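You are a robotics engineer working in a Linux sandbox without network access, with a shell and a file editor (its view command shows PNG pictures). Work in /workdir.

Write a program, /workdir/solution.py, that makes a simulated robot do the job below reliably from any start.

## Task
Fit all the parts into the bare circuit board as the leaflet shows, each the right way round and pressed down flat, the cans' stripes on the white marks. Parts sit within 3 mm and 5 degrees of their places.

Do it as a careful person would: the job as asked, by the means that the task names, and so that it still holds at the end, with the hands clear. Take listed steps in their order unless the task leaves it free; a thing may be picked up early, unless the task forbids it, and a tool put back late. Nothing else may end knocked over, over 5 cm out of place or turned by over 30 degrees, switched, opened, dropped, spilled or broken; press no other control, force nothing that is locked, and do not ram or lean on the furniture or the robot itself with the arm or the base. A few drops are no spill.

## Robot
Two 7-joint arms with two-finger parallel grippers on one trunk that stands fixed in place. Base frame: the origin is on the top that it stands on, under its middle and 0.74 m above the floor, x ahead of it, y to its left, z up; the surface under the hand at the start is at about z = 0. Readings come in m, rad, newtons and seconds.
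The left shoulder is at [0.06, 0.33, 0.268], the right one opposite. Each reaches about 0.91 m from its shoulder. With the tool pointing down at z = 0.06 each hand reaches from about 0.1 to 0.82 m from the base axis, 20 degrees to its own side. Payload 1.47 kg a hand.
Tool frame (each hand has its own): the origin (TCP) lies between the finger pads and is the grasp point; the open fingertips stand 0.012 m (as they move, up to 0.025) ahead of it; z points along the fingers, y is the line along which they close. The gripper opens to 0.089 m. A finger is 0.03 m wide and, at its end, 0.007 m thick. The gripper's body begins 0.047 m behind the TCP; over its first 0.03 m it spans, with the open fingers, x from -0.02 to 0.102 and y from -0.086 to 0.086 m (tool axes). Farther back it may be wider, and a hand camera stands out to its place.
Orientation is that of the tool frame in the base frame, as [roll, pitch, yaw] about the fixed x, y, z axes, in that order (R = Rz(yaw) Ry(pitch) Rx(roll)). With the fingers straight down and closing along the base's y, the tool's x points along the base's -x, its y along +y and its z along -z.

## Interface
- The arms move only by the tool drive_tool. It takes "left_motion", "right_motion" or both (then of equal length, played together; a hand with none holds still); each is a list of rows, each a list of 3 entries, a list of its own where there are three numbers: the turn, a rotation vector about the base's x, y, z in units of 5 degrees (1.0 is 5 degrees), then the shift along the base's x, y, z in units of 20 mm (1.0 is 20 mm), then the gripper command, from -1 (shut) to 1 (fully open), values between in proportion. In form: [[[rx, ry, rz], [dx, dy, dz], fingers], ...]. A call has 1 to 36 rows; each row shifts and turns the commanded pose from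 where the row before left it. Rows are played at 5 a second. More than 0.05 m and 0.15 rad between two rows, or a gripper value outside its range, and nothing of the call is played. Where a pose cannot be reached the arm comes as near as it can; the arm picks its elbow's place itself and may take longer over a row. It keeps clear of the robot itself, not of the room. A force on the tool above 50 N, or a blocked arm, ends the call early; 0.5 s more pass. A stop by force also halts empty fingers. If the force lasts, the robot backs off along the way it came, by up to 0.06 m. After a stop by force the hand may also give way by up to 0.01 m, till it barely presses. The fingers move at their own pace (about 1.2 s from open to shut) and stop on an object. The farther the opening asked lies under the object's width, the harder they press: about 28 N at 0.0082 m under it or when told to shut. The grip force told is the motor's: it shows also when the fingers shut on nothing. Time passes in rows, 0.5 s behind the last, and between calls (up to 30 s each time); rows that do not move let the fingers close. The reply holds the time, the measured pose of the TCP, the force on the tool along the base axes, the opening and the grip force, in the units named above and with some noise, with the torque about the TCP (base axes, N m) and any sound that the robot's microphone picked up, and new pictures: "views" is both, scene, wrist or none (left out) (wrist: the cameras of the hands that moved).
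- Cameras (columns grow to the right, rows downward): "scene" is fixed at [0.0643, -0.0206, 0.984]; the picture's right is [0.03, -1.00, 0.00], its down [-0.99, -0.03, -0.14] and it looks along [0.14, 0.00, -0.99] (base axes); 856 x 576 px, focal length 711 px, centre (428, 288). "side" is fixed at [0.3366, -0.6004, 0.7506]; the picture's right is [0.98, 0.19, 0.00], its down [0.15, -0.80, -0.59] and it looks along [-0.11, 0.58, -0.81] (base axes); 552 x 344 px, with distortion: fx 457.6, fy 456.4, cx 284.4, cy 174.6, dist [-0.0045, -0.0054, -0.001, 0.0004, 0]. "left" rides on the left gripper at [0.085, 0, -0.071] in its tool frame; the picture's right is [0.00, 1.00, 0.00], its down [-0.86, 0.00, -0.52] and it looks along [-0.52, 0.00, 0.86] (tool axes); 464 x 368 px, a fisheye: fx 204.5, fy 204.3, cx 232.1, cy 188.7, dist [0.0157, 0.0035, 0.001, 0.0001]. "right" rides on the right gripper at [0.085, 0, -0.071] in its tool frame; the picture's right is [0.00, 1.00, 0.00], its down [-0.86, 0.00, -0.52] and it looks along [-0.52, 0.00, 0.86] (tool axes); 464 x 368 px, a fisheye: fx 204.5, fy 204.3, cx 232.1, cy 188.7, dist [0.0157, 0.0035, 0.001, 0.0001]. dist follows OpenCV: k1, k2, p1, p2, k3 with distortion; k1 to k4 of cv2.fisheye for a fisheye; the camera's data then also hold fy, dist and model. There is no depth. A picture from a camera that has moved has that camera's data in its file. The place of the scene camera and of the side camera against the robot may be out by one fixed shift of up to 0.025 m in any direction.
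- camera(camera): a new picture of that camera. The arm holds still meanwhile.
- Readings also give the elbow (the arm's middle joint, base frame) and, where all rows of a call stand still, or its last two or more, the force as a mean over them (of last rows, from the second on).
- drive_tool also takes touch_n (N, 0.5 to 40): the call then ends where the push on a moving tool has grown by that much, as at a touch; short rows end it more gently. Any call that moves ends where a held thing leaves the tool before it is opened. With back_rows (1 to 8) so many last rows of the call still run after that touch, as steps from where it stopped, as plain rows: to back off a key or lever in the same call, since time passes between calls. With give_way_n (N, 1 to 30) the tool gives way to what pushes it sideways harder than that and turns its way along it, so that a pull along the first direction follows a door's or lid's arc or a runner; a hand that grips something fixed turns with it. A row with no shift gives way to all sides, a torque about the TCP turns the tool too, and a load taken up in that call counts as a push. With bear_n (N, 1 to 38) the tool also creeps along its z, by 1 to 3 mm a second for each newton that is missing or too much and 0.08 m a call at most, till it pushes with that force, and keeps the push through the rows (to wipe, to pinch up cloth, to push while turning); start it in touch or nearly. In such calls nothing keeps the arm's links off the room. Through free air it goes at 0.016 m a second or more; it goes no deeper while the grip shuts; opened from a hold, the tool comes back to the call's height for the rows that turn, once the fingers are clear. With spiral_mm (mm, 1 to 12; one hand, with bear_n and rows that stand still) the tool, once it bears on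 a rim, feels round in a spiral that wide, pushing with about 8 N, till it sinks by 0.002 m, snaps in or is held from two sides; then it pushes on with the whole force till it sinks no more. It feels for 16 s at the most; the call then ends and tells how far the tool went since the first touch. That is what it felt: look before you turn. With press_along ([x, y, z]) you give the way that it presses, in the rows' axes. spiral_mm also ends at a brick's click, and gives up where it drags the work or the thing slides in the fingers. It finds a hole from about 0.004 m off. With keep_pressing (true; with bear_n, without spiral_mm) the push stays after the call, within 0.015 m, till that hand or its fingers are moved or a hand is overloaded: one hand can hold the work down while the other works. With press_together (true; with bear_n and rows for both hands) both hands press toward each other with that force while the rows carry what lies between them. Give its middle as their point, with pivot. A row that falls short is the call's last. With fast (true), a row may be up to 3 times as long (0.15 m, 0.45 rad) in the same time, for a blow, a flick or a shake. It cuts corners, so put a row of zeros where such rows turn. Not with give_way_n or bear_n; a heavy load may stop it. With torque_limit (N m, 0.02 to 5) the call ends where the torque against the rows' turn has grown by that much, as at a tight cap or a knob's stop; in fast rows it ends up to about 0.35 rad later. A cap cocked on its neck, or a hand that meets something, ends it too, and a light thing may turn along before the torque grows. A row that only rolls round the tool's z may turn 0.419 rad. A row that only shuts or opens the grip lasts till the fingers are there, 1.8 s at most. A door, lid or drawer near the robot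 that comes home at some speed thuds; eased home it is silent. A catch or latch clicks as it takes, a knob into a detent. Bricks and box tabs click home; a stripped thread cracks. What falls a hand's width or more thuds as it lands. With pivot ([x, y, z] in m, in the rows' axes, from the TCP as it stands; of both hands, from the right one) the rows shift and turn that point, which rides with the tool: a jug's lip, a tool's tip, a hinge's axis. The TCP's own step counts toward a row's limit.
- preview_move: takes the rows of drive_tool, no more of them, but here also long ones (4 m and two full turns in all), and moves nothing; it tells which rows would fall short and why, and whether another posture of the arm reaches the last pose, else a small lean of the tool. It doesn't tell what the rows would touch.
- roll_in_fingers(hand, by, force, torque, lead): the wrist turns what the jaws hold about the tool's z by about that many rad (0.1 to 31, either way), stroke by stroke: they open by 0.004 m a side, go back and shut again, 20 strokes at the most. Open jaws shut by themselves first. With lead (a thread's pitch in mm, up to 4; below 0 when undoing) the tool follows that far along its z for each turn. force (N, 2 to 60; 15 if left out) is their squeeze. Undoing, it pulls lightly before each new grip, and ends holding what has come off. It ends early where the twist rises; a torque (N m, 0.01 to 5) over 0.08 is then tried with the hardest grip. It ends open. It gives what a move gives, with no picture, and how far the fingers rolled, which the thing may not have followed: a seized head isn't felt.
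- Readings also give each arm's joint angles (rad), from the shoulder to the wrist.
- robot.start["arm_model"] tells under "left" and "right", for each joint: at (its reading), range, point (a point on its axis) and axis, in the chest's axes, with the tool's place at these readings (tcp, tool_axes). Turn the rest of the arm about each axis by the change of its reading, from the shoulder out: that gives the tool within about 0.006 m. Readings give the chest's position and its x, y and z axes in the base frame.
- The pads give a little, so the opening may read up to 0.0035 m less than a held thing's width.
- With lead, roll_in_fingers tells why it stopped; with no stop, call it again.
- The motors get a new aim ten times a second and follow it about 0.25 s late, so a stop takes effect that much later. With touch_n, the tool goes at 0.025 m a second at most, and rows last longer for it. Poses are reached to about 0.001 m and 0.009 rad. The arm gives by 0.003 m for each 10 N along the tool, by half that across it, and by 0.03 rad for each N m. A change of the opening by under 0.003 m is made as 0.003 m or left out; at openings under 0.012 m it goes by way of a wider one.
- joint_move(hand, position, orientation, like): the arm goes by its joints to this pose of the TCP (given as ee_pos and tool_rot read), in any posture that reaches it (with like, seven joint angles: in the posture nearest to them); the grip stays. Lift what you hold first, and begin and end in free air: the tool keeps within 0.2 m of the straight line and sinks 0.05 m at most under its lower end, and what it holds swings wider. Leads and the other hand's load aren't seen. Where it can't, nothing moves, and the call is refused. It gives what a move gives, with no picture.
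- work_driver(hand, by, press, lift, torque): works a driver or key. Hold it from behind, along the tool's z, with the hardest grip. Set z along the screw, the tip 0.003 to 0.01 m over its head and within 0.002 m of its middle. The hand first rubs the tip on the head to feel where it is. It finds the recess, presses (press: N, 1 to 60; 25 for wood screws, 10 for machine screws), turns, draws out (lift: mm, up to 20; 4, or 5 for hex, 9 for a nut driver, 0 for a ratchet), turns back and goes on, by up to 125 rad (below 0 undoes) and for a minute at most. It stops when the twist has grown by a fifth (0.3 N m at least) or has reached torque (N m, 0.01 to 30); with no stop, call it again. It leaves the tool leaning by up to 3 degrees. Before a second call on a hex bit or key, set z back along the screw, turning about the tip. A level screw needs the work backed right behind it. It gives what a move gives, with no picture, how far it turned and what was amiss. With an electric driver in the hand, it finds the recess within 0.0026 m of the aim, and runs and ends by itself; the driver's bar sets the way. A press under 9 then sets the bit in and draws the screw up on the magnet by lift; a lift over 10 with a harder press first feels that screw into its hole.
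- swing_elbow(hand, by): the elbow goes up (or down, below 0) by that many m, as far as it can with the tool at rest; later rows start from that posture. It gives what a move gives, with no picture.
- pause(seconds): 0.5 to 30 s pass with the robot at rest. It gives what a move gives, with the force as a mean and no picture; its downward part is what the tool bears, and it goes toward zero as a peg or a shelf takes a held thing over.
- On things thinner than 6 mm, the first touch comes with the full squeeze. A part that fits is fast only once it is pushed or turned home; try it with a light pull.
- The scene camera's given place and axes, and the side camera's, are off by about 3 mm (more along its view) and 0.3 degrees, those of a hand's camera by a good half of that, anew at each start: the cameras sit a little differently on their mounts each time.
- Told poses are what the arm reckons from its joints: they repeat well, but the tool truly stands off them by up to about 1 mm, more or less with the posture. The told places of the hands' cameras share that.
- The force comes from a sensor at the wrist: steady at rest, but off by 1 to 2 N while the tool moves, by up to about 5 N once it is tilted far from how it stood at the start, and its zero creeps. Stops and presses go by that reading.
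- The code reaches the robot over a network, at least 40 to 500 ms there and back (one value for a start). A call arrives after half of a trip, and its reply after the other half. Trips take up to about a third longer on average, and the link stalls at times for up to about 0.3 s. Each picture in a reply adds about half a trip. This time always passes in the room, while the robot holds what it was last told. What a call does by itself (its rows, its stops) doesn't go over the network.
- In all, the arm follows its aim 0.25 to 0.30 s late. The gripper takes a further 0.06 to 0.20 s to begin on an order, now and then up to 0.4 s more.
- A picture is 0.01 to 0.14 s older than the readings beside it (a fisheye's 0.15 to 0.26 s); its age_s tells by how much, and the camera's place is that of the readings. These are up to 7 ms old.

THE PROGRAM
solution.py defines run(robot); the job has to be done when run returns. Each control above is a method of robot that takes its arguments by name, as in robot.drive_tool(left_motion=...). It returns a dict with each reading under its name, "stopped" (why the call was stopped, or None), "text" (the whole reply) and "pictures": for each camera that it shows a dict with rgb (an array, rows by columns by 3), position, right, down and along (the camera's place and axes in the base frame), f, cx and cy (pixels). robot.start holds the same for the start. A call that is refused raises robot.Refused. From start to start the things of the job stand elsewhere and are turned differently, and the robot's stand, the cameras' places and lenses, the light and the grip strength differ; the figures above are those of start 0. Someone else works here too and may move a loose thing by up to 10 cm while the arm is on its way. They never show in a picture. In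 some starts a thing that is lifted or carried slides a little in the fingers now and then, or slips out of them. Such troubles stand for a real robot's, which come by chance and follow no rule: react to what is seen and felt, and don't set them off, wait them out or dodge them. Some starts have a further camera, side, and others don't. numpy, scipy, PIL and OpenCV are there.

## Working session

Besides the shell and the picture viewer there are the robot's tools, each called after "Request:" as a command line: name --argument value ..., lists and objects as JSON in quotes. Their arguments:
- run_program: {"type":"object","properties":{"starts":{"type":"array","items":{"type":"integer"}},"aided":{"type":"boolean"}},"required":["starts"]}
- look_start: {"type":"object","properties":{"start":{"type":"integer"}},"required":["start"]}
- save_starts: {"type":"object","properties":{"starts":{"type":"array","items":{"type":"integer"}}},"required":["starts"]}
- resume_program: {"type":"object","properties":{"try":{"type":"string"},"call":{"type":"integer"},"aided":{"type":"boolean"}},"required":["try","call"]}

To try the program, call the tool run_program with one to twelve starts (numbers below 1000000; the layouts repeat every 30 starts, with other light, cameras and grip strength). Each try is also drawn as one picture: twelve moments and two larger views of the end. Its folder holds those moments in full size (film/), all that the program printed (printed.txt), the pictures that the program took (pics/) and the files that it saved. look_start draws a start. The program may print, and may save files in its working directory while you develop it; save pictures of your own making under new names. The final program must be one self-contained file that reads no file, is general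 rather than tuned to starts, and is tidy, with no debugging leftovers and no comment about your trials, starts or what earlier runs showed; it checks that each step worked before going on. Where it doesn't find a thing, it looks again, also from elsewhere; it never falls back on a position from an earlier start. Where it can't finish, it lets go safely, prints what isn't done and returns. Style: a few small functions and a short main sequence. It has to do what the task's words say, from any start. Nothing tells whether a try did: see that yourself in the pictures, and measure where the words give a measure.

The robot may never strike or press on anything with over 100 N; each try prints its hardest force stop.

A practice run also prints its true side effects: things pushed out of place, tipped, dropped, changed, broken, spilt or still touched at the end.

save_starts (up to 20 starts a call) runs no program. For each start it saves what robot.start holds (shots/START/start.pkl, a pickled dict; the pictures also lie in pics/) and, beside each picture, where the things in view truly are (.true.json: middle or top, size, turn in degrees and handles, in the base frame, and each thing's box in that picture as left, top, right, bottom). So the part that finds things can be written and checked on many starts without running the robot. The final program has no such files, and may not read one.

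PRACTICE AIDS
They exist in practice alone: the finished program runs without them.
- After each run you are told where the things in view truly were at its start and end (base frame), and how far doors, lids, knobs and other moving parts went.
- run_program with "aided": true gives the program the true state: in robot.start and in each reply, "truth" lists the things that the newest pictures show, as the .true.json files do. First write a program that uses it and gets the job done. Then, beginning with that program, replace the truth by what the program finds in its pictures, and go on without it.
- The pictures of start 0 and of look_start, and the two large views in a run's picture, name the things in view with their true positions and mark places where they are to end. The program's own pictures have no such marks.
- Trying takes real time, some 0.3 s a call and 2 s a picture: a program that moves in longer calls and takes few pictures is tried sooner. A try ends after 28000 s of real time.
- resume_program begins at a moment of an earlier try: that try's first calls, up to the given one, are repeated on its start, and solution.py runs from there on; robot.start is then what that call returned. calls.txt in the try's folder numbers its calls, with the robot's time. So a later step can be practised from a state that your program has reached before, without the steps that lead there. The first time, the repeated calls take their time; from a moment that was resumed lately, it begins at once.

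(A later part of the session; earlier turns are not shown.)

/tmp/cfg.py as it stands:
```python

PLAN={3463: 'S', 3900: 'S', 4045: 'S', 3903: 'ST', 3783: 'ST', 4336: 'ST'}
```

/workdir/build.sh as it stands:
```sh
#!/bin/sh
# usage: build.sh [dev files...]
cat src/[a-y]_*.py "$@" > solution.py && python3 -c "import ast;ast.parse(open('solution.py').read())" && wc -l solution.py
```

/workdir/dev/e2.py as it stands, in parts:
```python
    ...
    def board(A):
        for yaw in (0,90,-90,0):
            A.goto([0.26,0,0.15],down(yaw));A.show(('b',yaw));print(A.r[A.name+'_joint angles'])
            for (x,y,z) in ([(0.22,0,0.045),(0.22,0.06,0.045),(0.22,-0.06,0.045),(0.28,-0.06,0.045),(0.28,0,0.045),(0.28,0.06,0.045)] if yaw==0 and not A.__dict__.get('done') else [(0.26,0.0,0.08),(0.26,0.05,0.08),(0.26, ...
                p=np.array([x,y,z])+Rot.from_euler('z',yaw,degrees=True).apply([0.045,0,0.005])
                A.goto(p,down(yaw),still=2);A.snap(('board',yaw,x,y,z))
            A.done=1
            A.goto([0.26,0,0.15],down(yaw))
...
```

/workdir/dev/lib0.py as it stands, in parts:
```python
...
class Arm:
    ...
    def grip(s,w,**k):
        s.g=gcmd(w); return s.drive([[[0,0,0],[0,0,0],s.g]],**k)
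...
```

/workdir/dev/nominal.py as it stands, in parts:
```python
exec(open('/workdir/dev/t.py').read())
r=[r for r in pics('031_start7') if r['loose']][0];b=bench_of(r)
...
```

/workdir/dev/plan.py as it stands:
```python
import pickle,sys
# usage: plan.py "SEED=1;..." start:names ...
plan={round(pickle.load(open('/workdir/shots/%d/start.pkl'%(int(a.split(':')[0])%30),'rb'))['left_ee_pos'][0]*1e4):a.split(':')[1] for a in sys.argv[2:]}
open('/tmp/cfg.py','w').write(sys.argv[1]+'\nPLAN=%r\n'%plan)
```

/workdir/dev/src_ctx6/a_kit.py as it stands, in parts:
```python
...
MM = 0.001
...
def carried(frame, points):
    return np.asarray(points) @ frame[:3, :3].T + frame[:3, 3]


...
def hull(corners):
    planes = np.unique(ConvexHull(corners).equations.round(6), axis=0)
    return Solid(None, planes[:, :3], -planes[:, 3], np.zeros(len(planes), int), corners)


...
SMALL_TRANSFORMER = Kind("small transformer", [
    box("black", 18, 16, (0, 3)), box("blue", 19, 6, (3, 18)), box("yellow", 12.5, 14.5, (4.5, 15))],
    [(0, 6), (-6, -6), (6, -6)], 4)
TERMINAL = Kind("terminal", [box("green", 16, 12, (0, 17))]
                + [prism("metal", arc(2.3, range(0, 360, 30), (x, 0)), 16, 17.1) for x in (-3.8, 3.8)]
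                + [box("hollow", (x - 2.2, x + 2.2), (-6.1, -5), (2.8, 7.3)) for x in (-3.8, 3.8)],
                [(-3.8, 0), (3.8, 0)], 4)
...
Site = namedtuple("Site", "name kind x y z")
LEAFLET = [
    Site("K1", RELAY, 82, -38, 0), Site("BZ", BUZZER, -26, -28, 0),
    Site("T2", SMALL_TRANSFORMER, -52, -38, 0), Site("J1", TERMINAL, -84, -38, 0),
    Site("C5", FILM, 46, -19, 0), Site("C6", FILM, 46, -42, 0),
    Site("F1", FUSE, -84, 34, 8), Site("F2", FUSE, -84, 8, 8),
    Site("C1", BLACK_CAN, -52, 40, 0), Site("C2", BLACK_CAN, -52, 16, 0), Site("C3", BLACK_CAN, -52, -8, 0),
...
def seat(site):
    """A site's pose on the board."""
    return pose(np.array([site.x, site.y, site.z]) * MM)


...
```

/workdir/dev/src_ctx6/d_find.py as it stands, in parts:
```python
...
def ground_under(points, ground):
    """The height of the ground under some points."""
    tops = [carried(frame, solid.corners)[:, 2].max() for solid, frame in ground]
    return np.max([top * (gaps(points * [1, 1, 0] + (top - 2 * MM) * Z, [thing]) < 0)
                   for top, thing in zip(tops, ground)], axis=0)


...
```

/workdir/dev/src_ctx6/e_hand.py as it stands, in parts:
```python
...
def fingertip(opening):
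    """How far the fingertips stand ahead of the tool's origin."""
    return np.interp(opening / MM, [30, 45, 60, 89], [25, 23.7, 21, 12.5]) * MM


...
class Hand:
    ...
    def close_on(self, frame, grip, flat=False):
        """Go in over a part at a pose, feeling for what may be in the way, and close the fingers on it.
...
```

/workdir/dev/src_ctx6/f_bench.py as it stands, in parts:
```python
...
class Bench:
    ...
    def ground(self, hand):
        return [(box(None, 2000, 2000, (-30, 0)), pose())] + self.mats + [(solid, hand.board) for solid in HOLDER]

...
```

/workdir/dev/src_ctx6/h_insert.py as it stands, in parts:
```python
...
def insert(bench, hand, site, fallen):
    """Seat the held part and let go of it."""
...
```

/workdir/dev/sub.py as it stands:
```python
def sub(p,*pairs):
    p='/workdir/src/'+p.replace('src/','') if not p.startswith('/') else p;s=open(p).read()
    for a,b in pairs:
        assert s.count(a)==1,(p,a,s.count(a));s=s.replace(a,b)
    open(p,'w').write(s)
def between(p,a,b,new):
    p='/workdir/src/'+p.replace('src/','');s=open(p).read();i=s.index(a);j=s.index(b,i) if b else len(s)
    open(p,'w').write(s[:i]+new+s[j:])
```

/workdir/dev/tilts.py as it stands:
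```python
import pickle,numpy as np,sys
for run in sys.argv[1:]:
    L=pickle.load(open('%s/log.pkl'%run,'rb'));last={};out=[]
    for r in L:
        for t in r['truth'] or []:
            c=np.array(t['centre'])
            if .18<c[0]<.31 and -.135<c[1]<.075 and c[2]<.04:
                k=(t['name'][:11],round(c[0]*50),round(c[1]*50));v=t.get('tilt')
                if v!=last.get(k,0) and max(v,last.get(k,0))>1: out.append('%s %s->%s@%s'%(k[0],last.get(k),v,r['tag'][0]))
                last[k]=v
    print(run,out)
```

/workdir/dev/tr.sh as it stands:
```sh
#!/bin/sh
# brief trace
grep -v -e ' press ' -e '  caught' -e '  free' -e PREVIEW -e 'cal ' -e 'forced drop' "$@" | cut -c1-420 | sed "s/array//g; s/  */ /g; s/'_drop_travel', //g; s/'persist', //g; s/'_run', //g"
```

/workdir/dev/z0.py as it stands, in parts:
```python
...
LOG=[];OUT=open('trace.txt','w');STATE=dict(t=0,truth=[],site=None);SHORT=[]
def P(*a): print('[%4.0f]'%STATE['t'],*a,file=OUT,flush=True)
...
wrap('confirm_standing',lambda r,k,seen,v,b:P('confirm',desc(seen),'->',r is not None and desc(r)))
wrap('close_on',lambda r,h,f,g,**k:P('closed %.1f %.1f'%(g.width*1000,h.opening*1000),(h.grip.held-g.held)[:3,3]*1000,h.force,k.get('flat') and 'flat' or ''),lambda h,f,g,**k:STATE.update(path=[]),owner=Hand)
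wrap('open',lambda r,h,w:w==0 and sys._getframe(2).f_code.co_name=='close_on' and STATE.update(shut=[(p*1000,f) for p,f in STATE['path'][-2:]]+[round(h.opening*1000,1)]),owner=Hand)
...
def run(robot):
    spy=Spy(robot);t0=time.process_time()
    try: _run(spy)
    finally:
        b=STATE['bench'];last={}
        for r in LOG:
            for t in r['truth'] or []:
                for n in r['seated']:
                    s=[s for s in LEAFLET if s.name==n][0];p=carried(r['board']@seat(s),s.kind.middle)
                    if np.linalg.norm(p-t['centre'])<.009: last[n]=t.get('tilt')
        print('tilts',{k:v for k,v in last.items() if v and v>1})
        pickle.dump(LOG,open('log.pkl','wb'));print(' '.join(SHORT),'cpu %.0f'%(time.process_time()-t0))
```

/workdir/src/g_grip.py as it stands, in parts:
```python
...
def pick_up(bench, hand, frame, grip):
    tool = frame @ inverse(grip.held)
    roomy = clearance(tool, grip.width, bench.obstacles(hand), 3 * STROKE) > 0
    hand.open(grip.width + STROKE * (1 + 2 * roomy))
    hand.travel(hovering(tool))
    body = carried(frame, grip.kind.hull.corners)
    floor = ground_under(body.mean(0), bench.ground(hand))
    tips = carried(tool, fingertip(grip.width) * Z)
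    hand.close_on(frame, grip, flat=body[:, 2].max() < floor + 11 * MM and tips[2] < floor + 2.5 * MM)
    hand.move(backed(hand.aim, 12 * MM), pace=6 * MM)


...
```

```bash
cd /workdir; p(){ sed -n "/===== .* $2 call/,/===== .* $3 call/p" runs/037_start$1/trace.txt | sh dev/tr.sh | sed "s/the commanded pose.*//; s/the force on the tool changed.*/touch/" | cut -c1-235; }; p 11 C3 U1; p 14 C4 L1; p 23 C5 C6; p 24 T2 J1; p 25 C3 Q1
```

```text
[ 624] ===== black can C3 call 441
[ 624] choose right [(0.05, 'r', 67, 16, '*'), (0.08, 'r', 67, 16), (0.11, 'r', 67, 16)] 0.05
[ 631] confirm [321.8 286.9 14.2][0. 0. 0.] -> [321.3 287.6 13.9][-0. -0. -0.]
[ 642] closed 16.0 16.0 [ 0.6 0. -0.3] [ 0. -0.7 0. ] 
[ 645] STOPPED 454 stopped in row 10 (right hand): the held thing left the tool; 
[ 645] TROUBLE the part slipped out of the fingers [] ['insert', 'likely_turns', 'check_roll', 'travel', 'move', 'drive']
[ 661] spots [[286.0, 106.0, 12.0]]
[ 700] lying 6 1.29 (([285.8, 107.5, 12.2]), 'z', ([ 0., 0., -100.]), 'x', ([-26.7, 96.4, -0. ])) [('black can ca', 103.0, 180, [286.0, 106.0, 16.0])]
[ 700] choose right [(1.46, 'r', 137, 16, '*'), (1.48, 'l', 150, 16), (1.55, 'r', 137, 16)] 1.46
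[ 746] closed 16.2 16.0 [-0.1 0. -0.4] [-0.4 -0.5 0. ] 
[ 747] TROUBLE the part has to be laid in the open first [] ['fit', 'take_lying']
[ 747] choose right [(0.91, 'r', 75, 16, '*'), (0.91, 'r', 253, 16), (0.91, 'r', 164, 16)] 0.91
[ 752] TROUBLE the right hand did not get where it was sent [('[ 46.3 -44.5 60.3][ -0.1 0.1 -33.2]', ([194.9, 164.2, 69.3]), 75, ([ 3.1, -1. , -1.6, 2. , -1. , 1.3, -0.7]), ['right hand out of reach, approached as far as the arm can: r
[ 757] swung right [ 1.3 0.1 0.1 1.9 -0. 1.2 -1.8]
[ 766] laid [194.6 164.6 130.3]
[ 804] lying 6 1.38 (([211.1, 164.2, 25.6]), 'z', ([ -0., -0., -100.]), 'x', ([-90.1, 43.5, 0. ])) [('black can ca', 174.0, 180, [211.0, 164.0, 30.0])]
[ 804] choose right [(1.2, 'r', 189, 16, '*'), (1.2, 'r', 99, 16), (1.2, 'r', 279, 16)] 1.2
[ 849] closed 16.0 15.6 [0.8 0. 0.5] [-0.2 -0.8 -0.4] 
[ 850] TROUBLE the part has to be laid in the open first [] ['fit', 'take_lying']
[ 850] choose right [(0.7, 'r', 255, 16), (0.7, 'r', 254, 16), (0.7, 'r', 165, 16, '*')] 0.7
[ 864] laid [202.8 48.7 130.6]
[ 901] lying 6 1.78 (([204.2, 218.9, 20.4]), 'z', ([ 1.8, 100. , 0. ]), 'x', ([-91.3, 1.7, -40.7])) [('black can ca', 179.0, 90, [204.0, 216.0, 22.0])]
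[ 901] choose right [(0.49, 'r', -14, 16, '*'), (0.49, 'l', 131, 16), (0.6, 'r', -14, 16)] 0.49
[ 946] closed 15.9 15.6 [-0.6 0. 0.3] [-0.5 -0.4 -0.9] 
[ 982] held [-1.1 0.8 -1.4][2.1 2.3 8.8] [('black can ca', 169.0, 46, [281.0, 22.0, 166.0])]
[ 991] closed 16.0 16.0 [0.4 0. 0.2] [ 0.3 -0.5 0.2] 
[1021] roll [ 0.2 -0. 0.9][-0. 0. -0.9] [('black can ca', -90.0, 1, [236.0, 21.0, 60.0])]
[1040] ===== control card U1 call 627
[ 726] ===== brown can C4 call 524
[ 731] choose left [(0.24, 'l', 74, 25, '*'), (0.27, 'l', 74, 25), (0.3, 'l', 74, 25)] 0.24
[ 740] confirm [ 259.9 -348.1 13.9][0. 0. 0.1] -> [ 260. -346.5 13.9][-0. 0. 0.1]
[ 749] closed 25.0 24.8 [-0. 0. -0.2] [-0.2 0. 0.2] 
[ 753] STOPPED 538 stopped in row 12 (left hand): the held thing left the tool; 
[ 753] TROUBLE the part slipped out of the fingers [] ['insert', 'likely_turns', 'check_roll', 'travel', 'move', 'drive']
[ 768] spots [[253.0, -72.0, 31.0], [466.0, 186.0, 10.0]]
[ 816] lying 6 1.50 (([253.1, -72.4, 32.6]), 'z', ([37.7, 92.6, -0. ]), 'x', ([-91.7, 37.3, 13.9])) [('red film cap', -90.0, 0, [226.0, -76.0, 27.0]), ('brown can ca', 157.0, 90, [251.0, -75.0, 33.0])]
[ 816] choose right [(1.3, 'r', 75, 45, '*'), (1.3, 'r', 255, 45), (1.31, 'l', 43, 45)] 1.3
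[ 862] closed 45.4 46.1 [-0.1 0. 0.6] [-0.1 0.7 -0.2] 
[ 863] TROUBLE the part has to be laid in the open first [] ['fit', 'take_lying']
[ 863] choose right [(0.0, 'r', 74, 46, '*'), (0.0, 'r', 254, 46), (0.0, 'r', 164, 46)] 0.0
[ 874] laid [204.6 162.2 129.8]
[ 910] lying 6 1.61 (([205.6, 166. , 25.8]), 'z', ([ 0.9, 100. , -0. ]), 'x', ([-99. , 0.9, 13.9])) [('brown can ca', 180.0, 90, [205.0, 163.0, 27.0])]
[ 954] choose left [(0.37, 'l', 141, 25, '*'), (0.45, 'r', 344, 25), (0.52, 'l', 141, 25)] 0.37
[ 965] closed 24.8 24.0 [0.1 0. 0.8] [ 0. -0.1 -0.4] 
[ 995] held [0.2 0.4 1. ][1.1 0.4 5.1] [('brown can ca', 11.0, 45, [280.0, -22.0, 168.0])]
[1004] closed 25.0 24.8 [-0. 0. 1.] [-0.9 0.4 -0.7] 
[1034] roll [ 0.2 -0. -0.5][-0. 0. 0.5] [('brown can ca', -87.0, 1, [255.0, -77.0, 68.0])]
[1052] ===== inductor L1 call 677
[ 363] ===== film capacitor C5 call 220
[ 378] choose left [(0.07, 'l', 257, 25, '*'), (0.1, 'l', 257, 25), (0.13, 'l', 257, 25)] 0.07
[ 392] confirm [ 197.9 -285.1 14.3][ 0. 0. -0.3] -> [ 197.7 -285.5 14.3][ 0. 0. -0.3]
[ 402] closed 24.8 26.1 [0.1 0. 0. ] [-0.2 0.7 0.2] 
[ 405] STOPPED 237 stopped in row 8 (left hand): the held thing left the tool; 
[ 405] TROUBLE the part slipped out of the fingers [] ['insert', 'catches', 'approach', 'travel', 'move', 'drive']
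[ 428] spots [[201.0, -172.0, 3.0], [483.0, 106.0, 3.0]]
[ 468] lying 6 1.77 (([ 200.9, -171.1, 6.3]), 'z', ([ 88.7, -46.1, 0. ]), 'x', ([-46.1, -88.7, -0. ])) [('red film cap', 62.0, 90, [199.0, -169.0, 6.0])]
[ 468] choose left [(1.8, 'l', 165, 33, '*'), (1.86, 'l', 164, 33), (1.93, 'r', 139, 33)] 1.8
[ 510] closed 33.2 33.9 [0.4 0. 0.6] [-0.7 0.1 0.7] 
[ 511] STOPPED 281 stopped in row 3 (left hand): the held thing left the tool; 
[ 511] TROUBLE the part slipped out of the fingers [] ['fit', 'take_lying', 'pick_up', 'move', 'drive']
[ 558] lying 6 1.74 (([ 192.4, -176.5, 6.2]), 'z', ([99.7, 7.4, -0. ]), 'x', ([-7.4, 99.7, -0. ])) [('red film cap', 94.0, 90, [190.0, -177.0, 6.0])]
[ 558] choose left [(1.45, 'l', 170, 25, '*'), (1.55, 'l', 170, 25), (1.6, 'l', 170, 25)] 1.45
[ 603] closed 25.0 26.1 [ 0.5 0. -0.2] [-0.8 -0.5 0. ] 
[ 604] TROUBLE the part has to be laid in the open first [] ['fit', 'take_lying']
[ 604] choose left [(0.42, 'l', 166, 26, '*'), (0.42, 'l', 256, 26), (0.44, 'l', 257, 26)] 0.42
[ 613] STOPPED 319 stopped in row 9 (left hand): touch
[ 617] laid [ 200.4 -217.3 129.9]
[ 654] lying 6 1.78 (([ 203.4, -224.3, 19.6]), 'z', ([100., -2., 0.]), 'x', ([ -2., -100., 0.])) [('red film cap', 89.0, 90, [201.0, -224.0, 20.0])]
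[ 654] choose left [(0.39, 'l', 76, 25, '*'), (0.54, 'l', 76, 25), (0.67, 'r', 40, 25)] 0.39
[ 702] closed 24.8 26.1 [-0.1 0. -2.2] [-0.7 0.6 4.1] flat
[ 739] held [0.2 0.1 0.5][2.8 0.5 1.1] [('red film cap', 0.0, 45, [280.0, -23.0, 167.0])]
[ 752] closed 24.8 26.1 [ 0.1 0. -0.4] [-0.2 -0.2 0. ] 
[ 800] ===== film capacitor C6 call 402
[ 211] ===== small transformer T2 call 141
[ 211] choose right [(0.08, 'r', 256, 19, '*'), (0.09, 'r', 256, 19), (0.12, 'r', 256, 19)] 0.08
[ 219] confirm [198.2 225. 14.6][0. 0. 0.] -> [198.8 225.1 13.8][-0. 0. -0.1]
[ 228] closed 19.0 18.8 [0.2 0. 0.1] [ 0.2 -0.3 0.6] 
[ 234] STOPPED 154 stopped in row 6 (right hand): the held thing left the tool; 
[ 234] TROUBLE the part slipped out of the fingers [] ['fit', 'insert', 'catches', 'approach', 'drive']
[ 256] spots [[236.0, 6.0, 29.0]]
[ 292] lying 6 0.85 (([237. , 6.8, 28.8]), 'z', ([ 99.5, -10.3, 0. ]), 'x', ([ -0., -0., -100.])) [('round buzzer', -90.0, 0, [217.0, -4.0, 22.0]), ('small transf', -4.0, 90, [234.0, 7.0, 30.0])]
[ 292] choose right [(0.79, 'r', 70, 16, '*'), (0.8, 'l', 58, 16), (1.1, 'r', 68, 16)] 0.79
[ 337] closed 16.0 15.9 [-0. 0. 0.3] [0.2 0. 1.3] 
[ 371] held [-0.4 0.1 0.3][-0.5 0.9 -0.7] [('small transf', 90.0, 46, [280.0, 27.0, 160.0])]
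[ 381] closed 19.0 18.8 [0.2 0. 0.2] [-0.2 -0.4 1.2] 
[ 424] ===== terminal J1 call 244
[ 585] ===== black can C3 call 419
[ 585] choose right [(0.05, 'r', 67, 16, '*'), (0.08, 'r', 67, 16), (0.11, 'r', 67, 16)] 0.05
[ 592] confirm [320.6 287. 15. ][0. 0. 0.1] -> [323.1 286.4 14.3][-0. 0. -0.1]
[ 601] closed 16.0 16.0 [-0.1 0. 0.5] [0. 0.2 0.5] 
[ 607] roll [ 0.2 -0.2 0.1][ -0. 0.1 -24.9] [('black can ca', -113.0, 0, [236.0, 22.0, 61.0])]
[ 624] TROUBLE the fingers have no room with the part as it sits in them [] ['fit', 'insert']
[ 624] choose right [(0.05, 'r', 67, 16, '*'), (0.08, 'r', 67, 16), (0.11, 'r', 67, 16)] 0.05
[ 630] confirm [323.1 286.4 14.3][-0. 0. -0.1] -> [322.3 286.2 14.3][-0. 0. -0.1]
[ 639] closed 16.0 16.0 [ 0.1 0. -0.3] [-0.2 0.1 0.2] 
[ 644] roll [0.4 0.2 0.3][-0. 0. 4.1] [('black can ca', -87.0, 0, [238.0, 22.0, 60.0])]
[ 662] ===== control card U1 call 477
[ 671] choose left [(0.12, 'l', 250, 40, '*'), (0.15, 'l', 250, 40), (0.15, 'l', 250, 40)] 0.12
[ 684] confirm [ 259.8 -223.3 15. ][0. 0. 0.1] -> [ 259.4 -222.7 15. ][-0. -0. 0.1]
[ 693] closed 40.0 40.0 [-0.1 0. 0.1] [ 0.8 -0.3 -0.5] 
[ 695] STOPPED 494 stopped in row 1 (left hand): the held thing left the tool; 
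[ 695] TROUBLE the part slipped out of the fingers [] ['insert', 'catches', 'approach', 'travel', 'move', 'drive']
[ 718] spots [[257.0, -222.0, 28.0], [189.0, 142.0, -1.0], [285.0, -51.0, 20.0]]
[ 730] TROUBLE the left hand did not get where it was sent [('[ 7.7 99.4 40.1][-0.2 -0.2 5.9]', ([ 257.3, -222.4, 90. ]), 35, ([ 3.1, -1. , -1.6, 2. , -1. , 1.3, -1.8]), ['left hand out of reach, approached as far as the arm can: row 2
[ 735] swung left [ 0.8 0.3 0.5 1.7 -0.1 1.2 -2.4]
[ 762] lying 6 0.86 (([ 257.6, -222.8, 28.5]), 'z', ([ 0., -0., 100.]), 'x', ([ -0., -100., -0.])) [('green contro', -90.0, 0, [259.0, -223.0, 25.0])]
[ 762] choose left [(0.0, 'l', 160, 6, '*'), (0.05, 'l', 160, 6), (0.05, 'l', 161, 6)] 0.0
[ 806] closed 5.8 5.6 [ 0.8 0. -0.3] [ 0.7 0.2 -0.9] 
[ 825] ===== heat sink Q1 call 560
```

```bash
cd /workdir; export OMP_NUM_THREADS=1 OPENBLAS_NUM_THREADS=1; python3 - <<'E'
import sys;sys.path.insert(0,'/workdir/dev')
from sub import *
sub('a_kit.py',("""    Site("T2", SMALL_TRANSFORMER, -52, -38, 0), Site("J1", TERMINAL, -84, -38, 0),
""","""    Site("J1", TERMINAL, -84, -38, 0), Site("T2", SMALL_TRANSFORMER, -52, -38, 0),
"""),("LEAFLET = [\n","LEAFLET = [  # a line for each step; within a step, the order that leaves the fingers most room\n"))
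sub('g_grip.py',("""    body = carried(frame, grip.kind.hull.corners)
    floor = ground_under(body.mean(0), bench.ground(hand))
    tips = carried(tool, fingertip(grip.width) * Z)
    hand.close_on(frame, grip, flat=body[:, 2].max() < floor + 11 * MM and tips[2] < floor + 2.5 * MM)
""","""    body, tips = carried(frame, grip.kind.hull.corners), carried(tool, fingertip(grip.width) * Z)
    floor = ground_under(body.mean(0), bench.ground(hand))
    flat = frame[2, 2] < 0.9 and body[:, 2].max() < floor + 11 * MM and tips[2] < floor + 2.5 * MM
    hand.close_on(frame, grip, flat)
"""))
sub('/workdir/dev/z0.py',("""        b=STATE['bench'];last={}
        for r in LOG:
            for t in r['truth'] or []:
                for n in r['seated']:
                    s=[s for s in LEAFLET if s.name==n][0];p=carried(r['board']@seat(s),s.kind.middle)
                    if np.linalg.norm(p-t['centre'])<.009: last[n]=t.get('tilt')
        print('tilts',{k:v for k,v in last.items() if v and v>1})
""","""        b=STATE['bench'];last={}
        for t in robot.camera(camera='scene').get('truth') or []:
            for s in b.seated:
                if np.linalg.norm(carried(b.hands[0].board@seat(s),s.kind.middle)-t['centre'])<.009: last[s.name]=t.get('tilt')
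        print('tilts',len(last),{k:v for k,v in last.items() if v and v>1})
"""),("lambda r,h,f,g,**k:P('closed","lambda r,h,f,g,flat=0:P('closed"),("k.get('flat') and 'flat' or ''),lambda h,f,g,**k:","flat and 'flat' or ''),lambda *a:"))
E
python3 dev/nominal.py 2>&1 | sed -n 2,5p; grep -h 'closed' runs/037_start*/trace.txt | awk '{for(i=1;i<=NF;i++) if($i=="closed") print $(i+1), $(i+2)}' | sort | awk '{a[$1]=a[$1]" "$2} END{for(k in a) print k":"a[k]}' | sort -n | cut -c1-200
```

```text
BZ 0.00 r h164/154 w12 tip2.0 cl2.0/2.0 | 0.10 l h140/155 w12 tip2.0 cl2.0/2.0 | 0.15 r h344/334 w12 tip2.0 cl2.0/2.0
J1 0.12 r h257/249 w16 tip8.0 cl8.0/2.0 | 0.17 r h257/249 w16 tip6.0 cl6.0/-0.0 | 0.43 l h197/242 w16 tip8.0 cl8.0/2.0
T2 0.15 r h166/157 w14 tip4.0 cl4.0/4.0 | 0.18 r h166/157 w14 tip6.0 cl6.0/5.0 | 0.21 r h166/157 w14 tip8.0 cl8.0/5.0
C5 0.06 l h257/248 w25 tip5.0 cl5.0/1.8 | 0.09 l h257/248 w25 tip7.0 cl7.0/1.8 | 0.12 l h257/248 w25 tip9.0 cl9.0/1.8
5.8: 5.6
12.0: 12.0 12.0 12.0 12.0 12.0 12.0 12.0 12.0 12.0 12.0 12.0 12.0 12.0 12.0 12.0 12.0 12.0 12.0 12.0 12.0 12.0 12.0 12.1 12.1 12.1 12.1 12.1 12.1 12.1 12.1 12.1 12.1
14.4: 14.4 14.4 14.4 14.4 14.5 14.5 14.5 14.8 14.8 14.9
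15.9: 15.6
16.0: 15.6 15.9 15.9 15.9 15.9 15.9 15.9 15.9 15.9 15.9 16.0 16.0 16.0 16.0 16.0 16.0 16.0 16.0 16.0 16.0 16.0 16.0 16.0 16.0 16.0 16.0 16.0 16.0 16.0 16.0 16.0 16.0 16.0 16.0 16.0 16.0 16.1 16.1 16.1
16.2: 16.0
19.0: 18.8 18.8 18.8 18.8 18.8 18.8 18.8 18.8 18.8 18.9 18.9 18.9 18.9 18.9 18.9 18.9 18.9 18.9 18.9 19.1 19.1 19.2 19.2 19.2 19.2 19.2 19.2 19.2 19.2 19.2 19.2 19.2 19.2 19.2 19.2 19.2 19.2 19.2 19.2
24.8: 24.0 26.0 26.0 26.0 26.0 26.0 26.0 26.0 26.0 26.0 26.0 26.0 26.0 26.0 26.0 26.0 26.0 26.0 26.0 26.1 26.1 26.1 26.1
25.0: 24.8 24.8 24.8 24.8 24.8 24.8 24.8 24.8 24.8 24.9 24.9 26.1
33.2: 33.9
40.0: 39.9 39.9 39.9 40.0 40.0 40.0 40.0 40.0 40.0 40.1
42.0: 41.8 42.0 42.0 42.0 42.0 42.0 42.0 42.0 42.0 42.1
45.4: 46.1
```

```bash
cd /workdir
python3 dev/plan.py "SEED=7;LOOK=0;ALL=1;TRIES=15" "27:J1 F1 Q1 T1" "28:T2 C1 U1 L1" "29:K1 F2 Q2 C4" "1:BZ C6 C2 T1" "10:C5 U1 Q1 L1" "12:J1 C3 Q2 T1" "13:BZ F1 C4 L1" "16:T2 F2 U1 C4"; ./build.sh dev/z0.py /tmp/cfg.py dev/zdrop.py
```

```text
1651 solution.py
```

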